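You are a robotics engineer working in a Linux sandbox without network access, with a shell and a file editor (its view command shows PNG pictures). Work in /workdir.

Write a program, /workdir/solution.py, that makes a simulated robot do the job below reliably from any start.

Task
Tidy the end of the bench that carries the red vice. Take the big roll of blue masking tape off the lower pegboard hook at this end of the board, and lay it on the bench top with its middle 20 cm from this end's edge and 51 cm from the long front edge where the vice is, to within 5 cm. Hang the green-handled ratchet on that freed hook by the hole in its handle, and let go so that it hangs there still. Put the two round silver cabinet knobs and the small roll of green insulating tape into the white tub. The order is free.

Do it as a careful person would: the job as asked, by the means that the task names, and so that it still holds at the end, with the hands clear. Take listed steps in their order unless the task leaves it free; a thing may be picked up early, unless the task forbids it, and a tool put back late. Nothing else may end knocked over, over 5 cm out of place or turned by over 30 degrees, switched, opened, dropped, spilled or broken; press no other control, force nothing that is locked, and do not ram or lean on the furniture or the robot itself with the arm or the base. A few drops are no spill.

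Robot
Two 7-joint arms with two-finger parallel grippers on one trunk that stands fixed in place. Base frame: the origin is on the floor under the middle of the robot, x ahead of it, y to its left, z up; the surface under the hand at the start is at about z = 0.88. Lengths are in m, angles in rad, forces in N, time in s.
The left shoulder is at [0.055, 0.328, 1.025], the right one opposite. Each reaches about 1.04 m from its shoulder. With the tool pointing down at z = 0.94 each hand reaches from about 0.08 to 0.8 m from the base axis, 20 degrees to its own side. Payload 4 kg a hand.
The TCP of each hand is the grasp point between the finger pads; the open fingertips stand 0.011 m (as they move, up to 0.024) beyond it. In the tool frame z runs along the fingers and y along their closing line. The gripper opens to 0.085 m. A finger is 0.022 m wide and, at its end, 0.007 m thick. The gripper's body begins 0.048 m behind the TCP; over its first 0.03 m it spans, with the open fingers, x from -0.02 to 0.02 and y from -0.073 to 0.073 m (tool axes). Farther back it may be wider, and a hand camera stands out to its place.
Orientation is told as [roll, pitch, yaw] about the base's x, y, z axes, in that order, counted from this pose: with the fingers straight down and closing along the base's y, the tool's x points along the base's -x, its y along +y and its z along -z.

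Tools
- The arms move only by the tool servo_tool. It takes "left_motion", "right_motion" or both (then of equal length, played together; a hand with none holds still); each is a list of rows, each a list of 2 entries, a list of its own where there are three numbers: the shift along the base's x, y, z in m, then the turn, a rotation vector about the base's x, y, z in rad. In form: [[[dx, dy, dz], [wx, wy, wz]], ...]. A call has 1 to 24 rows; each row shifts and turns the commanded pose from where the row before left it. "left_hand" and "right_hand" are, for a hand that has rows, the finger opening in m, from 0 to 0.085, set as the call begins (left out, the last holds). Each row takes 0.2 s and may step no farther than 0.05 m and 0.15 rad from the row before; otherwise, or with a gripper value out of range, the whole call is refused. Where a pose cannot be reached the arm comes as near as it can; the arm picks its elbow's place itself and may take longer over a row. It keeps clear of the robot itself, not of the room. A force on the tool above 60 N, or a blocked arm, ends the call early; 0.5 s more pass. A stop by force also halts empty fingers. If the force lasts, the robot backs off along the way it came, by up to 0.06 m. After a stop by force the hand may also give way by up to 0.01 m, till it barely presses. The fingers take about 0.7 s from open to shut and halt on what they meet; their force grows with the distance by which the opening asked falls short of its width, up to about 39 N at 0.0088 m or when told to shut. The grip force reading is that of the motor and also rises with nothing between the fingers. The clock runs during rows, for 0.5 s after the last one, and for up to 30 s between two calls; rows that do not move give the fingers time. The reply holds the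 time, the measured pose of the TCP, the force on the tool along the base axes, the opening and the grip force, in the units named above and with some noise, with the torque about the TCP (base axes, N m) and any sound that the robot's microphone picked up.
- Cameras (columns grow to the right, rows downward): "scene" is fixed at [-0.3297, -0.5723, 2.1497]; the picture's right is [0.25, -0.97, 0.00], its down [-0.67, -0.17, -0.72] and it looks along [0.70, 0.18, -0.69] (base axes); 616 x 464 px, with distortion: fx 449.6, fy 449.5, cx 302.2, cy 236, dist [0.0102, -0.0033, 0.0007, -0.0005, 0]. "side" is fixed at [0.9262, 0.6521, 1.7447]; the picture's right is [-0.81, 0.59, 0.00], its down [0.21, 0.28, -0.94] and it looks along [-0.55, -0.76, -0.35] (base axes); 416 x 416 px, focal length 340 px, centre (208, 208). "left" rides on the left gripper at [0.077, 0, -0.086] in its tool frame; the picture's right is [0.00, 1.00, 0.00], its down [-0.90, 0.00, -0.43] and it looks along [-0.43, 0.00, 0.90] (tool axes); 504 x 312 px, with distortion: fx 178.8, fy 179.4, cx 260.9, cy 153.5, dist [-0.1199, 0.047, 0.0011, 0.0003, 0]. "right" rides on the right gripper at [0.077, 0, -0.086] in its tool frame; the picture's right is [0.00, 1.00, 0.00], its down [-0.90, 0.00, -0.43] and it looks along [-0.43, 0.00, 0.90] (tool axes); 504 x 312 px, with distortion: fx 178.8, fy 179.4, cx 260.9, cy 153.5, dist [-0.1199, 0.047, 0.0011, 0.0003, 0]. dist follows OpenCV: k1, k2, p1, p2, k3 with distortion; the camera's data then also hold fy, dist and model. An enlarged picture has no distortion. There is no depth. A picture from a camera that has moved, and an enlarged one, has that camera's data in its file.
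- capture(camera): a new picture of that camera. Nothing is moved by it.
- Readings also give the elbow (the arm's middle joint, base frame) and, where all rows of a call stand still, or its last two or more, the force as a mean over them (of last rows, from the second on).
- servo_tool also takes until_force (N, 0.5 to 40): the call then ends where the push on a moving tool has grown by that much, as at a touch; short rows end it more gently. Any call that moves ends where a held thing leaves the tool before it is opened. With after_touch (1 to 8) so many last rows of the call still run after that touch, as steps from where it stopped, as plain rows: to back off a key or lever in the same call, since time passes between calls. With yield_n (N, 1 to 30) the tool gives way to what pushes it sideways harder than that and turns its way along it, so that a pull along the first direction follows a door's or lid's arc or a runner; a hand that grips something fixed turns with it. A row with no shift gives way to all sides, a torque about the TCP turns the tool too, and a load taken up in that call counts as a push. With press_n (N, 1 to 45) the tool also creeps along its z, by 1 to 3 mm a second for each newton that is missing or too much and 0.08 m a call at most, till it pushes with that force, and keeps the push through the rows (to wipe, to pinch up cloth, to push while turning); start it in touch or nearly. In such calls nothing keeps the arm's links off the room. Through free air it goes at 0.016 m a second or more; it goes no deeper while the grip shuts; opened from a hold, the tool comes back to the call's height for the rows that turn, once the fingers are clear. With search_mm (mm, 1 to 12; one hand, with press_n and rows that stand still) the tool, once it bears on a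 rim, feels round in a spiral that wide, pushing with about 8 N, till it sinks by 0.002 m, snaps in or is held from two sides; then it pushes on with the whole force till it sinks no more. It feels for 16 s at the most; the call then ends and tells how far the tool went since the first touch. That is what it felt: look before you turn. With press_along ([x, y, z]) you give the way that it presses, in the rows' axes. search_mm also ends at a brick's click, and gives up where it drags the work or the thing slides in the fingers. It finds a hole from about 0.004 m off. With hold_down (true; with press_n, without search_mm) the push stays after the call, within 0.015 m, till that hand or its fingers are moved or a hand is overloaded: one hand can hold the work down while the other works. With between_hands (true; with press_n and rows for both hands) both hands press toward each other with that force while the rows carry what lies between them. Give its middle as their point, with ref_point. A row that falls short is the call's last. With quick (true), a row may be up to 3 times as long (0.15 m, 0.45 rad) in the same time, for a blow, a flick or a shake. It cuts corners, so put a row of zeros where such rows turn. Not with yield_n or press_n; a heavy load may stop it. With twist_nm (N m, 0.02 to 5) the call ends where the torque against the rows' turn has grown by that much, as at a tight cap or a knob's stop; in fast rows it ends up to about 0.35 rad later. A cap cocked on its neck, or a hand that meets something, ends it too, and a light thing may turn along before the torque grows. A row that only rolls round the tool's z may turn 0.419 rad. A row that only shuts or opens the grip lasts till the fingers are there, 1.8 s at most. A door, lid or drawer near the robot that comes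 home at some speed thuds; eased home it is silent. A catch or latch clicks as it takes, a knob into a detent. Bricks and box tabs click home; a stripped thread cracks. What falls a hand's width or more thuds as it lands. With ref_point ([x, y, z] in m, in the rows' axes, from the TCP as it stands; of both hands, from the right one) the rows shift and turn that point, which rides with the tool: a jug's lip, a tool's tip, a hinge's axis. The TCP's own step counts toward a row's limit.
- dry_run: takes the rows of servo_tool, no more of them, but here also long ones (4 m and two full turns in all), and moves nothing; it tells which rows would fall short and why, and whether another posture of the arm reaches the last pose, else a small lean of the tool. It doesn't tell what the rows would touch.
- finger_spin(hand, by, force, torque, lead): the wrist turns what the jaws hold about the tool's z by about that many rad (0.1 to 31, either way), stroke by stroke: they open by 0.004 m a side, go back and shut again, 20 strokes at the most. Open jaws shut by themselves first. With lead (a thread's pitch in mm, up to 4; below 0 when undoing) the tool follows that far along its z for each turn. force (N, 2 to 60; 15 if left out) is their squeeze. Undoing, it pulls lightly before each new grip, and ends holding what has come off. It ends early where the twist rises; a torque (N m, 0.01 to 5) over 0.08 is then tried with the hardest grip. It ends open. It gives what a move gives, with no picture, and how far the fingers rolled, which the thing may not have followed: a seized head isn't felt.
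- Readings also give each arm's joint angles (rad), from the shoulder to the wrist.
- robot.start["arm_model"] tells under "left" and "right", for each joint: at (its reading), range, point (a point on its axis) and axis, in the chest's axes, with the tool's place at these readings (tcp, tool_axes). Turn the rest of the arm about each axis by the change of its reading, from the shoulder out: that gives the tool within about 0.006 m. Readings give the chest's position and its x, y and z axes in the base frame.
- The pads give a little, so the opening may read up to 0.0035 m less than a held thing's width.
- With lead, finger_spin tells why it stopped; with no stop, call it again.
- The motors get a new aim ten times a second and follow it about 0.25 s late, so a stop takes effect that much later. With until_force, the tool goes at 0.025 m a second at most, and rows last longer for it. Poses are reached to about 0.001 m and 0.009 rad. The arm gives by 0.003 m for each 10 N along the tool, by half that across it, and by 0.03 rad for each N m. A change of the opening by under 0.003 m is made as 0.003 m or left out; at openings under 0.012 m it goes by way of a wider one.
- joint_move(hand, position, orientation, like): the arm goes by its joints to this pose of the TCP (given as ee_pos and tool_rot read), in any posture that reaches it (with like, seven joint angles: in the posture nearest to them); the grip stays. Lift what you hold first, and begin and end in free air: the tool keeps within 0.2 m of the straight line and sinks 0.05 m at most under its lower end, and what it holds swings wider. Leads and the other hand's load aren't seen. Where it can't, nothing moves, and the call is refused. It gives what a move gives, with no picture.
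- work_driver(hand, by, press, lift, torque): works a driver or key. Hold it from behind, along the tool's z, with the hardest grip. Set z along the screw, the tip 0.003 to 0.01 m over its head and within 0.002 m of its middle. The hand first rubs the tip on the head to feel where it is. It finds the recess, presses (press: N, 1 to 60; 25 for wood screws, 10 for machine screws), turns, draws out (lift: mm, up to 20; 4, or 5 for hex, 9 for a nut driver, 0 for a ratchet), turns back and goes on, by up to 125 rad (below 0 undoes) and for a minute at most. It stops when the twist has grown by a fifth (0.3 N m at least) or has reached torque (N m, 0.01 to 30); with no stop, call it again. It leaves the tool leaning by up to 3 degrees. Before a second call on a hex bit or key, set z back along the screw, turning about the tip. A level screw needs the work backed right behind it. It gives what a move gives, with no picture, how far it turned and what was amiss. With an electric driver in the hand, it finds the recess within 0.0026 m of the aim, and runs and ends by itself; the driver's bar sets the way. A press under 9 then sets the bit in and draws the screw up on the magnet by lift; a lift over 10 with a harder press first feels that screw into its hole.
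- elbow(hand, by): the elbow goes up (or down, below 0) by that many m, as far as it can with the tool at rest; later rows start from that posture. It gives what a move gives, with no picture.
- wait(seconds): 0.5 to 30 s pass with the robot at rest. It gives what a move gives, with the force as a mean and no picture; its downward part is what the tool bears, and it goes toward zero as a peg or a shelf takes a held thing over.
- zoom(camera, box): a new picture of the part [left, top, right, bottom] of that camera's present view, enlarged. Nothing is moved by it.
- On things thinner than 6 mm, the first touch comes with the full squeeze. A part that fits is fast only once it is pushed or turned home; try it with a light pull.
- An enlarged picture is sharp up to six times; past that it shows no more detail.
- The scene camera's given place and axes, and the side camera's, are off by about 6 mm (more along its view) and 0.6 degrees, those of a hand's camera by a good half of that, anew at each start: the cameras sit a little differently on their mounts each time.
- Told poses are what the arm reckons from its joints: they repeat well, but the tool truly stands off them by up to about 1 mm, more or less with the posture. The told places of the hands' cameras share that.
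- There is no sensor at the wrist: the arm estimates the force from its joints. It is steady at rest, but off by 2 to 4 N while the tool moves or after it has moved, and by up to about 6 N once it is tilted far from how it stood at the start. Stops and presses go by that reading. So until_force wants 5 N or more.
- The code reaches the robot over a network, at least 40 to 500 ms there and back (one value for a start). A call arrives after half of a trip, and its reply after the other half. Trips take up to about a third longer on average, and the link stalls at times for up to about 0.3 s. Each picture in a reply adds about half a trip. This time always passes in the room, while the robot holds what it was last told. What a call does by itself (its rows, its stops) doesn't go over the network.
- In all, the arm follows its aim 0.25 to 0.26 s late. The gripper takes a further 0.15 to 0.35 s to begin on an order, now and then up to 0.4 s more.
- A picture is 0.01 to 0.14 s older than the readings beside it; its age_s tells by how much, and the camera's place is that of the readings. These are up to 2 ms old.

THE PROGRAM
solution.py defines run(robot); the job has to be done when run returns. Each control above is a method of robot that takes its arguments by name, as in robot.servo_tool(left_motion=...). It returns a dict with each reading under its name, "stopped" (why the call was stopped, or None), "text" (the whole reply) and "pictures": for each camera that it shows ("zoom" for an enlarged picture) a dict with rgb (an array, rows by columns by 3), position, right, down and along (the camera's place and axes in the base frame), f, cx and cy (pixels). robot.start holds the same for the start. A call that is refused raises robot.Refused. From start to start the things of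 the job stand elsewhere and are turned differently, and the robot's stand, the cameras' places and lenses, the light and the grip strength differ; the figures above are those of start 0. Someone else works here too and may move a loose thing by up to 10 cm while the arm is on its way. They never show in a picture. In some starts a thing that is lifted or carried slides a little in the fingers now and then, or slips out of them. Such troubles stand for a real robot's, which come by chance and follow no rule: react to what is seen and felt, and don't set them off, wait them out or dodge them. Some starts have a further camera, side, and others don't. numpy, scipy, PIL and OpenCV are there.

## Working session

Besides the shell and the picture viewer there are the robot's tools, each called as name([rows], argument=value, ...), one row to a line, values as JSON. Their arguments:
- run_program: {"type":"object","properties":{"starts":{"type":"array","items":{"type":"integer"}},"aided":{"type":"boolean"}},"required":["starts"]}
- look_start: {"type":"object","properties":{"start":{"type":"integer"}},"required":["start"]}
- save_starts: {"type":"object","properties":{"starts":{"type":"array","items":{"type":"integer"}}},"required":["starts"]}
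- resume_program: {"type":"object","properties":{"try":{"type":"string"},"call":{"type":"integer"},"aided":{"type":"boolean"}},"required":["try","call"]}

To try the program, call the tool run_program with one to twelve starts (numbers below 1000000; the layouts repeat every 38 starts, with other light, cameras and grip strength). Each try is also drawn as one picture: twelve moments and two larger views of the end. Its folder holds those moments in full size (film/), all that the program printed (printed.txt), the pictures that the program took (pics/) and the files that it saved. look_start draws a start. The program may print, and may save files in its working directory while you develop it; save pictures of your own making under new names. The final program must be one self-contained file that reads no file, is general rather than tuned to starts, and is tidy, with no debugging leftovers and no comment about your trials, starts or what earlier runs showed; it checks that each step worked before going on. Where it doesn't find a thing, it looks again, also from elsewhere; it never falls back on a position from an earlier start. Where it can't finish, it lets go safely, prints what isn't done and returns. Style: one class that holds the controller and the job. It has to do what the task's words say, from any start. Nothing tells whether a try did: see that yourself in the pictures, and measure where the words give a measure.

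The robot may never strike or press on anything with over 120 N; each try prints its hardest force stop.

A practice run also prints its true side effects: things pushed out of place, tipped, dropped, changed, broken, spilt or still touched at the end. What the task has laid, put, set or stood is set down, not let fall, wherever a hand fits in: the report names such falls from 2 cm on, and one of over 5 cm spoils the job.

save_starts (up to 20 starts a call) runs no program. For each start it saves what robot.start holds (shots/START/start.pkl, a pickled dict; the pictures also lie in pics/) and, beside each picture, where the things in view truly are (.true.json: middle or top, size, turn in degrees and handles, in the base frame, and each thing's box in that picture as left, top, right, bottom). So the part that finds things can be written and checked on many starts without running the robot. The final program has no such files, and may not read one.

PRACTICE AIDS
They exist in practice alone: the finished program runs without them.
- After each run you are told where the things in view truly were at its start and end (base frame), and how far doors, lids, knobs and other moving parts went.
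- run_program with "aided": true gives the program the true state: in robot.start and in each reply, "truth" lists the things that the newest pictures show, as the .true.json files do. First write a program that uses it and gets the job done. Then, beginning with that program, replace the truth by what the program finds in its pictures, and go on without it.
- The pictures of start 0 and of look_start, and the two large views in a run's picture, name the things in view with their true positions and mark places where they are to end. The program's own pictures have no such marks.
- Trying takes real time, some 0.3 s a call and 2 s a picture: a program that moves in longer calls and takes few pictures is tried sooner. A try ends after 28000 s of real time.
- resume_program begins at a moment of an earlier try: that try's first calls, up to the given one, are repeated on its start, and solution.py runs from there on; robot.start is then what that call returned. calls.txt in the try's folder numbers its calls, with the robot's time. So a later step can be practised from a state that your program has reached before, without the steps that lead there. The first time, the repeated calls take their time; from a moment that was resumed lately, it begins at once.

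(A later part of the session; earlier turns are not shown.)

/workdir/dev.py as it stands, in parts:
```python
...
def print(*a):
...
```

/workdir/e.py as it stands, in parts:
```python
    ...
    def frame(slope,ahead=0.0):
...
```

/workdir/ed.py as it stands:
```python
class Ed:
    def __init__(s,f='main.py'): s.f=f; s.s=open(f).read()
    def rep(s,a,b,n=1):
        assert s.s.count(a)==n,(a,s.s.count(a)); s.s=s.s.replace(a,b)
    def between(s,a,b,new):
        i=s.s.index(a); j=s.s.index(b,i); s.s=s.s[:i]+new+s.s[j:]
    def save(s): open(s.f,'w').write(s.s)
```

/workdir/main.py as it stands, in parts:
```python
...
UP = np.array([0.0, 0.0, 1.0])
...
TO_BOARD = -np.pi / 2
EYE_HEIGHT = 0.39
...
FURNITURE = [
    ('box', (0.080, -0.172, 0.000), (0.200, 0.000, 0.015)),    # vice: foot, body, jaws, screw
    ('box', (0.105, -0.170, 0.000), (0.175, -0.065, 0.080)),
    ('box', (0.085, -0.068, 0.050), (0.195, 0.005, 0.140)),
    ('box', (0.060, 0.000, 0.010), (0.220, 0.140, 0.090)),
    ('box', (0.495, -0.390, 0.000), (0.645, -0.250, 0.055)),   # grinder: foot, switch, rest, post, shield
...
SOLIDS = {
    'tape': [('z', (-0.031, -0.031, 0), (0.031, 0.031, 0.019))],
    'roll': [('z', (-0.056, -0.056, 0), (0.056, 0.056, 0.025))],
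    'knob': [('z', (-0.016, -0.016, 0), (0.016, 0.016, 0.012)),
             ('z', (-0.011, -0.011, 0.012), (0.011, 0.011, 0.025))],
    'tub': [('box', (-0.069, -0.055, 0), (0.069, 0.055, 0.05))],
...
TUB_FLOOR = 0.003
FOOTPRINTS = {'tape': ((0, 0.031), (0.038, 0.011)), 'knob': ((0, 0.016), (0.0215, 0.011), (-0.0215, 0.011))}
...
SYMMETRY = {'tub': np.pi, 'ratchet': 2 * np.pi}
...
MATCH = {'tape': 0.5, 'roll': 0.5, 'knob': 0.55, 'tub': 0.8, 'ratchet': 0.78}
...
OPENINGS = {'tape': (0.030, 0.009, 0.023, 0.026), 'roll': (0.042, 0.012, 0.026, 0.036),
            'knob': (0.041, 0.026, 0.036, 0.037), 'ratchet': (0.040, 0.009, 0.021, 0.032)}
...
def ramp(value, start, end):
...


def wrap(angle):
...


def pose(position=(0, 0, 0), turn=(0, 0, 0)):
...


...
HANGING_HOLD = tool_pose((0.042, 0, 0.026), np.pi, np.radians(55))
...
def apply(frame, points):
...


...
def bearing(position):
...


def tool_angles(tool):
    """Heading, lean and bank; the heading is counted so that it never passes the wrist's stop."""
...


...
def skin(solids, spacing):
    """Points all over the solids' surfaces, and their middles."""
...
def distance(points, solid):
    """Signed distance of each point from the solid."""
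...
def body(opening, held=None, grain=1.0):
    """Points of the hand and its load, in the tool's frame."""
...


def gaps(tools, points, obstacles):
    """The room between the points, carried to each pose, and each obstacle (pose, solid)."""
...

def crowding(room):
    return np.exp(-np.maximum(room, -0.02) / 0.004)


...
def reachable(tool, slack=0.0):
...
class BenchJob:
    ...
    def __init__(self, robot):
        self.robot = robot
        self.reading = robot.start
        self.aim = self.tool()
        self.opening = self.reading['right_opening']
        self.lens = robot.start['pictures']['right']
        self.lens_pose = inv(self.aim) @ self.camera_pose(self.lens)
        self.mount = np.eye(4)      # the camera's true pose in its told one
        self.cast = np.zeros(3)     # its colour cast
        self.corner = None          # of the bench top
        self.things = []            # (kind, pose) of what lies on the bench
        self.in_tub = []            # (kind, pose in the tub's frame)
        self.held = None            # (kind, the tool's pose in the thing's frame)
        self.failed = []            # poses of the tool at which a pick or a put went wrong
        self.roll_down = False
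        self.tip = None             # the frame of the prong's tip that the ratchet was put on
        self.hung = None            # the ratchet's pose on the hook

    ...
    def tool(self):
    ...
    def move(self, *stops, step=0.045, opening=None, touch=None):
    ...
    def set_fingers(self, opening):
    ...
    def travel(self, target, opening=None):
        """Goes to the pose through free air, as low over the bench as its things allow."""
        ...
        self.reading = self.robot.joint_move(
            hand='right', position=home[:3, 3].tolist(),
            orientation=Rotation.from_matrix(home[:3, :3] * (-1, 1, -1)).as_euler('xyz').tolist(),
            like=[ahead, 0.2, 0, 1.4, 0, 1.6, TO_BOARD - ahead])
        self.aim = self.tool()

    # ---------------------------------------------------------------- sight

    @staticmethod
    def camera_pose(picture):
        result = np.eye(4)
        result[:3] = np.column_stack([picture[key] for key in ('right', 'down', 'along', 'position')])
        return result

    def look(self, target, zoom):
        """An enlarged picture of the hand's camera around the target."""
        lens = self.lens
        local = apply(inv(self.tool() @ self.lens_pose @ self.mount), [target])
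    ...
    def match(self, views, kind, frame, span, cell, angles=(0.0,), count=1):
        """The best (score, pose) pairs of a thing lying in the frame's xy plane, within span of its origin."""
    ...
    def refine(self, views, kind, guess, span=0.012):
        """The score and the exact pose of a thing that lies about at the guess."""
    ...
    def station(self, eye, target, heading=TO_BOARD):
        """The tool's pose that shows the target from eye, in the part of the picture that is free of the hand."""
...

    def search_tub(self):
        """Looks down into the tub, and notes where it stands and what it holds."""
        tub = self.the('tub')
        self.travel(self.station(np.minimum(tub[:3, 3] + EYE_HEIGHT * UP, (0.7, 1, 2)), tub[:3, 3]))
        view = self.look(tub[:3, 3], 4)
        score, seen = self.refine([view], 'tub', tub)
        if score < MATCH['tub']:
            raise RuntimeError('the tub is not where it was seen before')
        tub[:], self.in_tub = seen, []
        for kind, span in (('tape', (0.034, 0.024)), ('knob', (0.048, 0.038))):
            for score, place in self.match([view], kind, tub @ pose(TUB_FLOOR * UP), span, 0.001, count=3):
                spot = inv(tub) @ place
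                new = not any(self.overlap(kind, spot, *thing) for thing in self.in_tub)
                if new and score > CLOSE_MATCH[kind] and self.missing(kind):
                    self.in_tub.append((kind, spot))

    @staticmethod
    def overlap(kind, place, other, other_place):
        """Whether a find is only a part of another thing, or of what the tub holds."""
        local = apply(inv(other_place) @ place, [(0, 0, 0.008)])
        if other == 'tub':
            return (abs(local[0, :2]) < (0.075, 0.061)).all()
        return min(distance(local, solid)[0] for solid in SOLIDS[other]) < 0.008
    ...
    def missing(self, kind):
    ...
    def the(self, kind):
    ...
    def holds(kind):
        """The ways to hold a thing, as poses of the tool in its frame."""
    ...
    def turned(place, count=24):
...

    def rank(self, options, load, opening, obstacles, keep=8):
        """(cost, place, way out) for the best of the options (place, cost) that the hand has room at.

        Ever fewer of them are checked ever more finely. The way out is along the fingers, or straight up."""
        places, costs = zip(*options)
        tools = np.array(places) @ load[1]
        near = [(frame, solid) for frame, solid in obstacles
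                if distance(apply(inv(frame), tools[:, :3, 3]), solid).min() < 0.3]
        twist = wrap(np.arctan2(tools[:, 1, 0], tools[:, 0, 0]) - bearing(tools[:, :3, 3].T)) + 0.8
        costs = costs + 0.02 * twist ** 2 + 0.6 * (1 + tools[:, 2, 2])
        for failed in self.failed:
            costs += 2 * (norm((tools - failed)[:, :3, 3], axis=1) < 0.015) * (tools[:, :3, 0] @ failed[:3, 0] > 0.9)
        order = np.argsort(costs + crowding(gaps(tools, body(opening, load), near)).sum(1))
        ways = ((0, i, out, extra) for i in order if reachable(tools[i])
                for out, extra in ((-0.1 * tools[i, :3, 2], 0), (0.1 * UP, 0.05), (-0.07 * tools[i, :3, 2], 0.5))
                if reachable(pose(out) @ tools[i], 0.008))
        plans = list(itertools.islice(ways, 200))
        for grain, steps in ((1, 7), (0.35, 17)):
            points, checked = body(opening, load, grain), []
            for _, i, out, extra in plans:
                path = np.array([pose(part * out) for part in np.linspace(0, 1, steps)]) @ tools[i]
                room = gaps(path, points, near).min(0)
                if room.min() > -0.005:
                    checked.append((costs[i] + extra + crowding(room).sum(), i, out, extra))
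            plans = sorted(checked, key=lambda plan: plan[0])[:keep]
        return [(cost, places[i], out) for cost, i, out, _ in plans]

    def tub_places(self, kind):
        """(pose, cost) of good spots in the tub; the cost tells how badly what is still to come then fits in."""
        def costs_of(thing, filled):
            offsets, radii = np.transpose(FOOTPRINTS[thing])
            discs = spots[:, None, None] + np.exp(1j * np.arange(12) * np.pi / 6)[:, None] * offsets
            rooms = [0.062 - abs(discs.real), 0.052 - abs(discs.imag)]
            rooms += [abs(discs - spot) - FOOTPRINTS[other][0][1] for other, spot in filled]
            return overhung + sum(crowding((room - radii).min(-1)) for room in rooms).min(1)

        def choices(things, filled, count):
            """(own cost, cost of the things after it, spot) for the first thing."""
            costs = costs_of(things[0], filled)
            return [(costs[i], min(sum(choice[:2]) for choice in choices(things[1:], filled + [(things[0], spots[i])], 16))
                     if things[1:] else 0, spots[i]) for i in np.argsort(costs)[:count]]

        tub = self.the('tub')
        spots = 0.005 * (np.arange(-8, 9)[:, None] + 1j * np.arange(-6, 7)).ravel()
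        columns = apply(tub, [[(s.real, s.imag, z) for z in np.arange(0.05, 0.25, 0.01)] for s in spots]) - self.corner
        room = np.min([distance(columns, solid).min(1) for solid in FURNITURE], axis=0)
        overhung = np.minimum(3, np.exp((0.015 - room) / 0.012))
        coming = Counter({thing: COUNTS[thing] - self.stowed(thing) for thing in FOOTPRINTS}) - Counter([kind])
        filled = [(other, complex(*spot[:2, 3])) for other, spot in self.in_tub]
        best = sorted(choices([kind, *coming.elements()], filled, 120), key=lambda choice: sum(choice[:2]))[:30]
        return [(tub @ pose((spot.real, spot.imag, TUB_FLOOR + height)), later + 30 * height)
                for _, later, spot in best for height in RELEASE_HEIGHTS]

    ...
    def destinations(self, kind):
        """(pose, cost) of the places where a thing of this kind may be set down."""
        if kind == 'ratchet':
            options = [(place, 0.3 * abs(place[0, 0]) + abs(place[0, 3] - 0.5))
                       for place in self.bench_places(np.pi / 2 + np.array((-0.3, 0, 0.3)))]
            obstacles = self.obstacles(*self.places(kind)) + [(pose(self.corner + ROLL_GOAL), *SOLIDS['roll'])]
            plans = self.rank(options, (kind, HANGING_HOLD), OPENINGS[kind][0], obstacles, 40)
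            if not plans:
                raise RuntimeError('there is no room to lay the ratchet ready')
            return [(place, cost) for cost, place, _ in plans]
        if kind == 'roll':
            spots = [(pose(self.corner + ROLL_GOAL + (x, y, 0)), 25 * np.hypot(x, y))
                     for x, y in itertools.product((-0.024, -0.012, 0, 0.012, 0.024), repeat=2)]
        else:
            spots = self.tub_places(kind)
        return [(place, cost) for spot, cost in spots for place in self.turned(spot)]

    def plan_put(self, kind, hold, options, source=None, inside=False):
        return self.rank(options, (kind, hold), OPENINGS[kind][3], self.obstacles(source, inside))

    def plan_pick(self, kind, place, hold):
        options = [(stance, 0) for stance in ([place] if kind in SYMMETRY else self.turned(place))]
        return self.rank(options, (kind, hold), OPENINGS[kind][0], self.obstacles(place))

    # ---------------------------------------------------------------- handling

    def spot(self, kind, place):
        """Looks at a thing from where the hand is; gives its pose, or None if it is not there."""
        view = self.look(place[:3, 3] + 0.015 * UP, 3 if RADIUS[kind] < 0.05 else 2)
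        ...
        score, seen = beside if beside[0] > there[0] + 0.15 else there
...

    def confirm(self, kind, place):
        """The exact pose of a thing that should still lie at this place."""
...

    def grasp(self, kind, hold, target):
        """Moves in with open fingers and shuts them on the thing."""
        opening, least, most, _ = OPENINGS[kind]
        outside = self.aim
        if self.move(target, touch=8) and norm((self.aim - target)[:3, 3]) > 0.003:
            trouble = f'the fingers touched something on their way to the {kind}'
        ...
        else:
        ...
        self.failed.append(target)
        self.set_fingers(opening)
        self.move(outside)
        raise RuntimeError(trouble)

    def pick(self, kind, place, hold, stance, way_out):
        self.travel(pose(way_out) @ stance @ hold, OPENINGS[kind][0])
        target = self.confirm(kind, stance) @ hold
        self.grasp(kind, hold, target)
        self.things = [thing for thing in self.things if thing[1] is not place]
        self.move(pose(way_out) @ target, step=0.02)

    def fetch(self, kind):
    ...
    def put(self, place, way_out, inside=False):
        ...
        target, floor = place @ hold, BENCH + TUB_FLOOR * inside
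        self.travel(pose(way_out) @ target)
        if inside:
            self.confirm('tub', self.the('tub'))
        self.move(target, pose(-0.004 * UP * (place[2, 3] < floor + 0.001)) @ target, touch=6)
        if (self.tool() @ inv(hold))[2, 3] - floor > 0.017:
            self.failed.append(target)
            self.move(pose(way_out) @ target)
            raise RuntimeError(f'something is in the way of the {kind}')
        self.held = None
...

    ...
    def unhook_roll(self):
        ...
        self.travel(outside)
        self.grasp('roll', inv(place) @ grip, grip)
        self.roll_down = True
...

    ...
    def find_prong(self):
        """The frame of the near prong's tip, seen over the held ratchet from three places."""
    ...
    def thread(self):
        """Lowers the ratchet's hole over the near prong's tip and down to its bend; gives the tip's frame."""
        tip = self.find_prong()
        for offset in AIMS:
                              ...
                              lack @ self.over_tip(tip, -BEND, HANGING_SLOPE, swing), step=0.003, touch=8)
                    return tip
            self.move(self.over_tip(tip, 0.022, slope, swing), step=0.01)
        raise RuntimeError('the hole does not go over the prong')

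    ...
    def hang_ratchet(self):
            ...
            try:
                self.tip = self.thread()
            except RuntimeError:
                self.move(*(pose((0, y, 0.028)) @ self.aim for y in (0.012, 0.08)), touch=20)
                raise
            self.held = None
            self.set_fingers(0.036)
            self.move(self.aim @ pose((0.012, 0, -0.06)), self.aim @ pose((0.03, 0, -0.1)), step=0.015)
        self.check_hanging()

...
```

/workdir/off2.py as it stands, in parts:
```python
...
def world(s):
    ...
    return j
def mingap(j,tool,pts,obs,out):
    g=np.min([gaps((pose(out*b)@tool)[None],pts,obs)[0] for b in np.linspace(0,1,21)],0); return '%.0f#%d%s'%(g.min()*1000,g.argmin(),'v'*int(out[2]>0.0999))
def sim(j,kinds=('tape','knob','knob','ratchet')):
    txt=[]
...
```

```bash
cd /workdir; cat > t.py <<'EOF'
from ed import Ed
e=Ed()
e.rep("""    return np.exp(-np.maximum(room, -0.02) / 0.004)
""","""    return np.exp(-np.maximum(room, -0.02) / 0.004) + 2 * ramp(room, 0.0015, -0.0015)


def ways_out(tool):
    \"\"\"(two shifts, cost) of the ways to leave a place: along the fingers, straight up, or first up and then along.\"\"\"
    back = -tool[:3, 2]
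    return [((0.05 * back, 0.1 * back), 0), ((0.05 * UP, 0.1 * UP), 0.05),
            ((0.05 * UP, 0.05 * UP + 0.06 * back), 0.1), ((0.035 * back, 0.07 * back), 0.5)]
""")
e.between("    def rank(self, options, load","    def tub_places",'''    def rank(self, options, hold, hand, obstacles, keep=12):
        """(cost, place, way out) for the best of the options (place, cost) that the hand (opening, load) has room at.

        Ever fewer of them are checked ever more finely."""
        places, costs = zip(*options)
        tools = np.array(places) @ hold
        near = [(frame, solid) for frame, solid in obstacles
                if distance(apply(inv(frame), tools[:, :3, 3]), solid).min() < 0.3]
        twist = wrap(np.arctan2(tools[:, 1, 0], tools[:, 0, 0]) - bearing(tools[:, :3, 3].T)) + 0.8
        costs = costs + 0.02 * twist ** 2 + 0.6 * (1 + tools[:, 2, 2])
        for failed in self.failed:
            costs += 2 * (norm((tools - failed)[:, :3, 3], axis=1) < 0.015) * (tools[:, :3, 0] @ failed[:3, 0] > 0.9)
        order = np.argsort(costs + crowding(gaps(tools, body(*hand), near)).sum(1))
        ways = ((0, i, out, extra) for i in order if reachable(tools[i])
                for out, extra in ways_out(tools[i]) if reachable(pose(out[1]) @ tools[i], 0.008))
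        plans = list(itertools.islice(ways, 320))
        for grain, steps in ((1, 4), (0.35, 10)):
            points, checked = body(*hand, grain), []
            for _, i, out, extra in plans:
                shifts = *np.linspace(0, out[0], steps), *np.linspace(*out, steps)[1:]
                room = gaps(np.array([pose(shift) for shift in shifts]) @ tools[i], points, near).min(0)
                if room.min() > -0.005:
                    checked.append((costs[i] + extra + crowding(room).sum(), i, out, extra))
            plans = sorted(checked, key=lambda plan: plan[0])[:keep]
        return [(cost, places[i], out) for cost, i, out, _ in plans]

''')
e.rep("self.rank(options, (kind, HANGING_HOLD), OPENINGS[kind][0], obstacles, 40)","self.rank(options, HANGING_HOLD, (OPENINGS[kind][0], (kind, HANGING_HOLD)), obstacles, 60)")
e.rep("self.rank(options, (kind, hold), OPENINGS[kind][3], self","self.rank(options, hold, (OPENINGS[kind][3], (kind, hold)), self")
e.between("    def plan_pick(self, kind, place, hold):","    # ---------------------------------------------------------------- handling",'''    def plan_pick(self, kind, place, hold):
        """The ways to take a thing. Where it lies on another thing, only the hand needs room."""
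        options = [(stance, 0) for stance in ([place] if kind in SYMMETRY else self.turned(place))]
        obstacles = self.obstacles(place)
        free = gaps(place[None], skin(SOLIDS[kind], 0.004), obstacles).min() > -0.003
        return self.rank(options, hold, (OPENINGS[kind][0], (kind, hold) if free else None), obstacles)

''')
e.rep("""    def grasp(self, kind, hold, target):
        \"\"\"Moves in with open fingers and shuts them on the thing.\"\"\"""","""    def grasp(self, kind, hold, gate, target):
        \"\"\"Moves in through the gate with open fingers and shuts them on the thing.\"\"\"""")
e.rep("if self.move(target, touch=8) and norm(","if self.move(gate, target, touch=8) and norm(")
e.rep("""        self.set_fingers(opening)
        self.move(outside)
""","""        self.set_fingers(opening)
        self.back_out(gate, outside)
""")
e.rep("""    def pick(self, kind, place, hold, stance, way_out):
        self.travel(pose(way_out) @ stance @ hold, OPENINGS[kind][0])
        target = self.confirm(kind, stance) @ hold
        self.grasp(kind, hold, target)
        self.things = [thing for thing in self.things if thing[1] is not place]
        self.move(pose(way_out) @ target, step=0.02)
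""","""    def back_out(self, gate, outside):
        \"\"\"Goes back outside, through the gate if the hand has passed it.\"\"\"
        passed = norm((self.aim - outside)[:3, 3]) > norm((gate - outside)[:3, 3])
        self.move(*[gate] * int(passed), outside, step=0.02)

    def pick(self, kind, place, hold, stance, way_out):
        self.travel(pose(way_out[1]) @ stance @ hold, OPENINGS[kind][0])
        target = self.confirm(kind, stance) @ hold
        gate, outside = (pose(shift) @ target for shift in way_out)
        self.grasp(kind, hold, gate, target)
        self.things = [thing for thing in self.things if thing[1] is not place]
        self.back_out(gate, outside)
""")
e.rep("""        self.travel(pose(way_out) @ target)
        if inside:""","""        gate, outside = (pose(shift) @ target for shift in way_out)
        self.travel(outside)
        if inside:""")
e.rep("self.move(target, pose(-0.004 * UP","self.move(gate, target, pose(-0.004 * UP")
e.rep("""            self.move(pose(way_out) @ target)
""","""            self.back_out(gate, outside)
""")
e.rep("""        self.move(pose(way_out) @ target, step=0.02)
""","""        self.back_out(gate, outside)
""")
e.rep("self.grasp('roll', inv(place) @ grip, grip)","self.grasp('roll', inv(place) @ grip, pose((0, 0.03, 0)) @ grip, grip)")
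e.between("    def search_tub(self):","    @staticmethod\n    def overlap",'''    def search_tub(self):
        """Notes where the tub stands and what it holds, looking from further places while something is missing."""
        tub, views = self.the('tub'), []
        for x, y in ((0, 0), (-0.08, 0.1), (0.04, 0.13), (-0.12, -0.06)):
            stations = [self.station(tub[:3, 3] + (x - back, y, EYE_HEIGHT), tub[:3, 3], heading)
                        for back in np.arange(0, 0.4, 0.03) for heading in (TO_BOARD, -0.8, 0)]
            self.travel(next(filter(reachable, stations), stations[-1]))
            views.append(self.look(tub[:3, 3], 3))
            score, seen = self.refine(views, 'tub', tub)
            if score < MATCH['tub']:
                raise RuntimeError('the tub is not where it was seen before')
            tub[:], self.in_tub = seen, []
            for kind, span in (('tape', (0.034, 0.024)), ('knob', (0.048, 0.038))):
                for score, place in self.match(views, kind, tub @ pose(TUB_FLOOR * UP), span, 0.001, count=4):
                    spot = inv(tub) @ place
                    new = not any(self.overlap(kind, spot, *thing) for thing in self.in_tub)
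                    if new and score > MATCH[kind] and self.missing(kind):
                        self.in_tub.append((kind, spot))
            if not any(map(self.missing, FOOTPRINTS)):
                return

''')
e.rep('''down to its bend; gives the tip's frame."""
        tip = self.find_prong()''','''down to its bend."""
        tip = self.tip = self.find_prong()''')
e.rep("                    return tip\n","                    return\n")
e.rep("""                self.tip = self.thread()
            except RuntimeError:
                self.move(*(pose((0, y, 0.028)) @ self.aim for y in (0.012, 0.08)), touch=20)
                raise
""","""                self.thread()
            except RuntimeError as trouble:
                if self.held:
                    self.move(*(pose((0, y, 0.028)) @ self.aim for y in (0.012, 0.08)), touch=20)
                if self.held or self.tip is None:
                    raise
                print(f'Trouble: {trouble}.')
""")
e.rep("# the frame of the prong's tip that the ratchet was put on","# the frame of the prong's tip that the ratchet goes on")
e.save()
o=Ed('off2.py')
o.between("def mingap","def sim","""def mingap(j,tool,pts,obs,out):
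    g=np.min([gaps((pose(s)@tool)[None],pts,obs)[0] for s in (*np.linspace(0,out[0],11),*np.linspace(*out,11))],0); return '%.0f#%d%s'%(g.min()*1000,g.argmin(),'v' if out[1][2]>0.0999 and norm(out[1][:2])<1e-4 else 'L' if norm(out[0][:2])<1e-4 else '')
""")
o.save()
EOF
python3 t.py; time python3 off2.py 5 24 20 11 18 30 32 19
```

```text
5 | t l0 g55#17v 6#18v (25 -15 0) | k l-22 g11#0 4#17v (-35 -15 12) | k l0 g15#0v 8#13v (-20 25 12) | !!there is no room to move the ratchet !!notready 65s
24 | t l-34 g5#0 -2#7 (20 -15 0) | k l-11 g10#0 1#22v (0 30 12) | k l-22 g53#14 -1#13 (-30 5 12) | r l17 g16#9 34#9  70s
20 | t l34 g5#0 5#20 (5 -15 12) | k l-11 g14#9 1#22v (25 30 12) | k l22 g33#14 2#20v (-35 15 12) | r l0 g69#1v 58#9v  63s
11 | t l-20 g31#18 2#19 (20 -15 0) | k l0 g120#12v 8#22v (-35 -10 12) | k l11 g15#0 1#16v (-25 25 12) | r l45 g-2#9 21#12  64s
18 | t l34 g33#17 1#20 (10 20 0) | k l0 g32#1v 5#22v (-40 5 12) | k l22 g54#1 -5#15 (-15 -30 12) | r l0 g53#9v 36#9v  61s
30 | t l-11 g36#6 6#18 (25 -15 0) | k l-11 g10#9 4#18v (-15 25 12) | k l0 g3#0v 20#8v AGAIN | k l11 g28#8 0#21v (-40 10 12) | r l0 g115#1v 36#9v  78s
32 | t l34 g61#17 5#19 (-10 15 12) | k l0 g155#18v 3#22v (40 10 12) | k l-11 g22#0 0#6 (20 -25 12) | r l0 g25#9v 36#9v  67s
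19 | t l-11 g23#17 6#20v (20 15 0) | k l-11 g-1#0 6#15v (-40 10 12) | k l11 g61#16 4#20v (-20 -30 12) | r l0 g53#13v 58#9v  64s
real	4m38.243s
user	7m59.370s
sys	0m46.468s
```

```bash
cd /workdir && cat > pv.py <<'EOF'
from off2 import *
from PIL import Image, ImageDraw
def draw(s):
    j=world(s); S=700; im=Image.new('RGB',(460,460),'white'); d=ImageDraw.Draw(im)
    def px(p): q=p-j.corner; return (10+q[0]*S, 10-q[1]*S)
    for fr,so in j.obstacles():
        if so is FURNITURE[-1]: continue
        pts=apply(fr,skin([so],0.01)); h=cv2.convexHull(np.array([px(p) for p in pts],np.float32))[:,0]
        d.polygon([tuple(x) for x in h],outline='red' if so in FURNITURE else 'blue')
    d.text((5,445),str(s)+str(j.corner),fill='black'); return im
L=list(map(int,sys.argv[1:])); out=Image.new('RGB',(460*len(L),460))
for k,s in enumerate(L): out.paste(draw(s),(460*k,0))
out.save('tmp.png')
EOF
python3 pv.py 5 11 18 24; cat > t.py <<'EOF'
from off2 import *
j=world(5); kind='ratchet'; place=j.the(kind); j.things=[t for t in j.things if t[0] in('tub','ratchet')]; obs=j.obstacles(place)
print(gaps(place[None],skin(SOLIDS[kind],0.004),obs).round(3).min())
for h in j.holds(kind):
    t=place@h
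    print(np.degrees(tool_angles(t)).round(),reachable(t),[mingap(j,t,body(0.04,(kind,h),0.3),obs,o)+'/%d'%reachable(pose(o[1])@t,0.008) for o,_ in ways_out(t)])
EOF
python3 t.py
```

```text
0.003
[28. -0.  0.] True ['-23#9v/1', '-23#9v/1', '-23#9v/1', '-23#9L/1']
[-152.   -0.    0.] True ['-23#9v/1', '-23#9v/1', '-23#9v/1', '-23#9L/1']
[28. 17.  0.] True ['-23#9/1', '-23#9v/1', '-23#9L/1', '-23#9/1']
[-152.   17.    0.] True ['-23#9/1', '-23#9v/1', '-23#9L/1', '-23#9/1']
[ 28. -17.   0.] True ['-44#10/1', '-38#10v/1', '-38#10L/1', '-44#10/1']
[-152.  -17.    0.] True ['-18#9/1', '-23#9v/1', '-23#9L/1', '-18#9/1']
[28. 32.  0.] True ['-12#9/1', '-23#9v/1', '-23#9L/1', '-13#9/1']
[-152.   32.    0.] False ['-42#10/0', '-34#10v/0', '-34#10L/0', '-42#10/0']
[28. 46.  0.] True ['-8#9/1', '-23#9v/1', '-23#9L/1', '-7#9/1']
[-152.   46.    0.] False ['-61#10/0', '-60#10v/0', '-60#10L/0', '-61#10/0']
```

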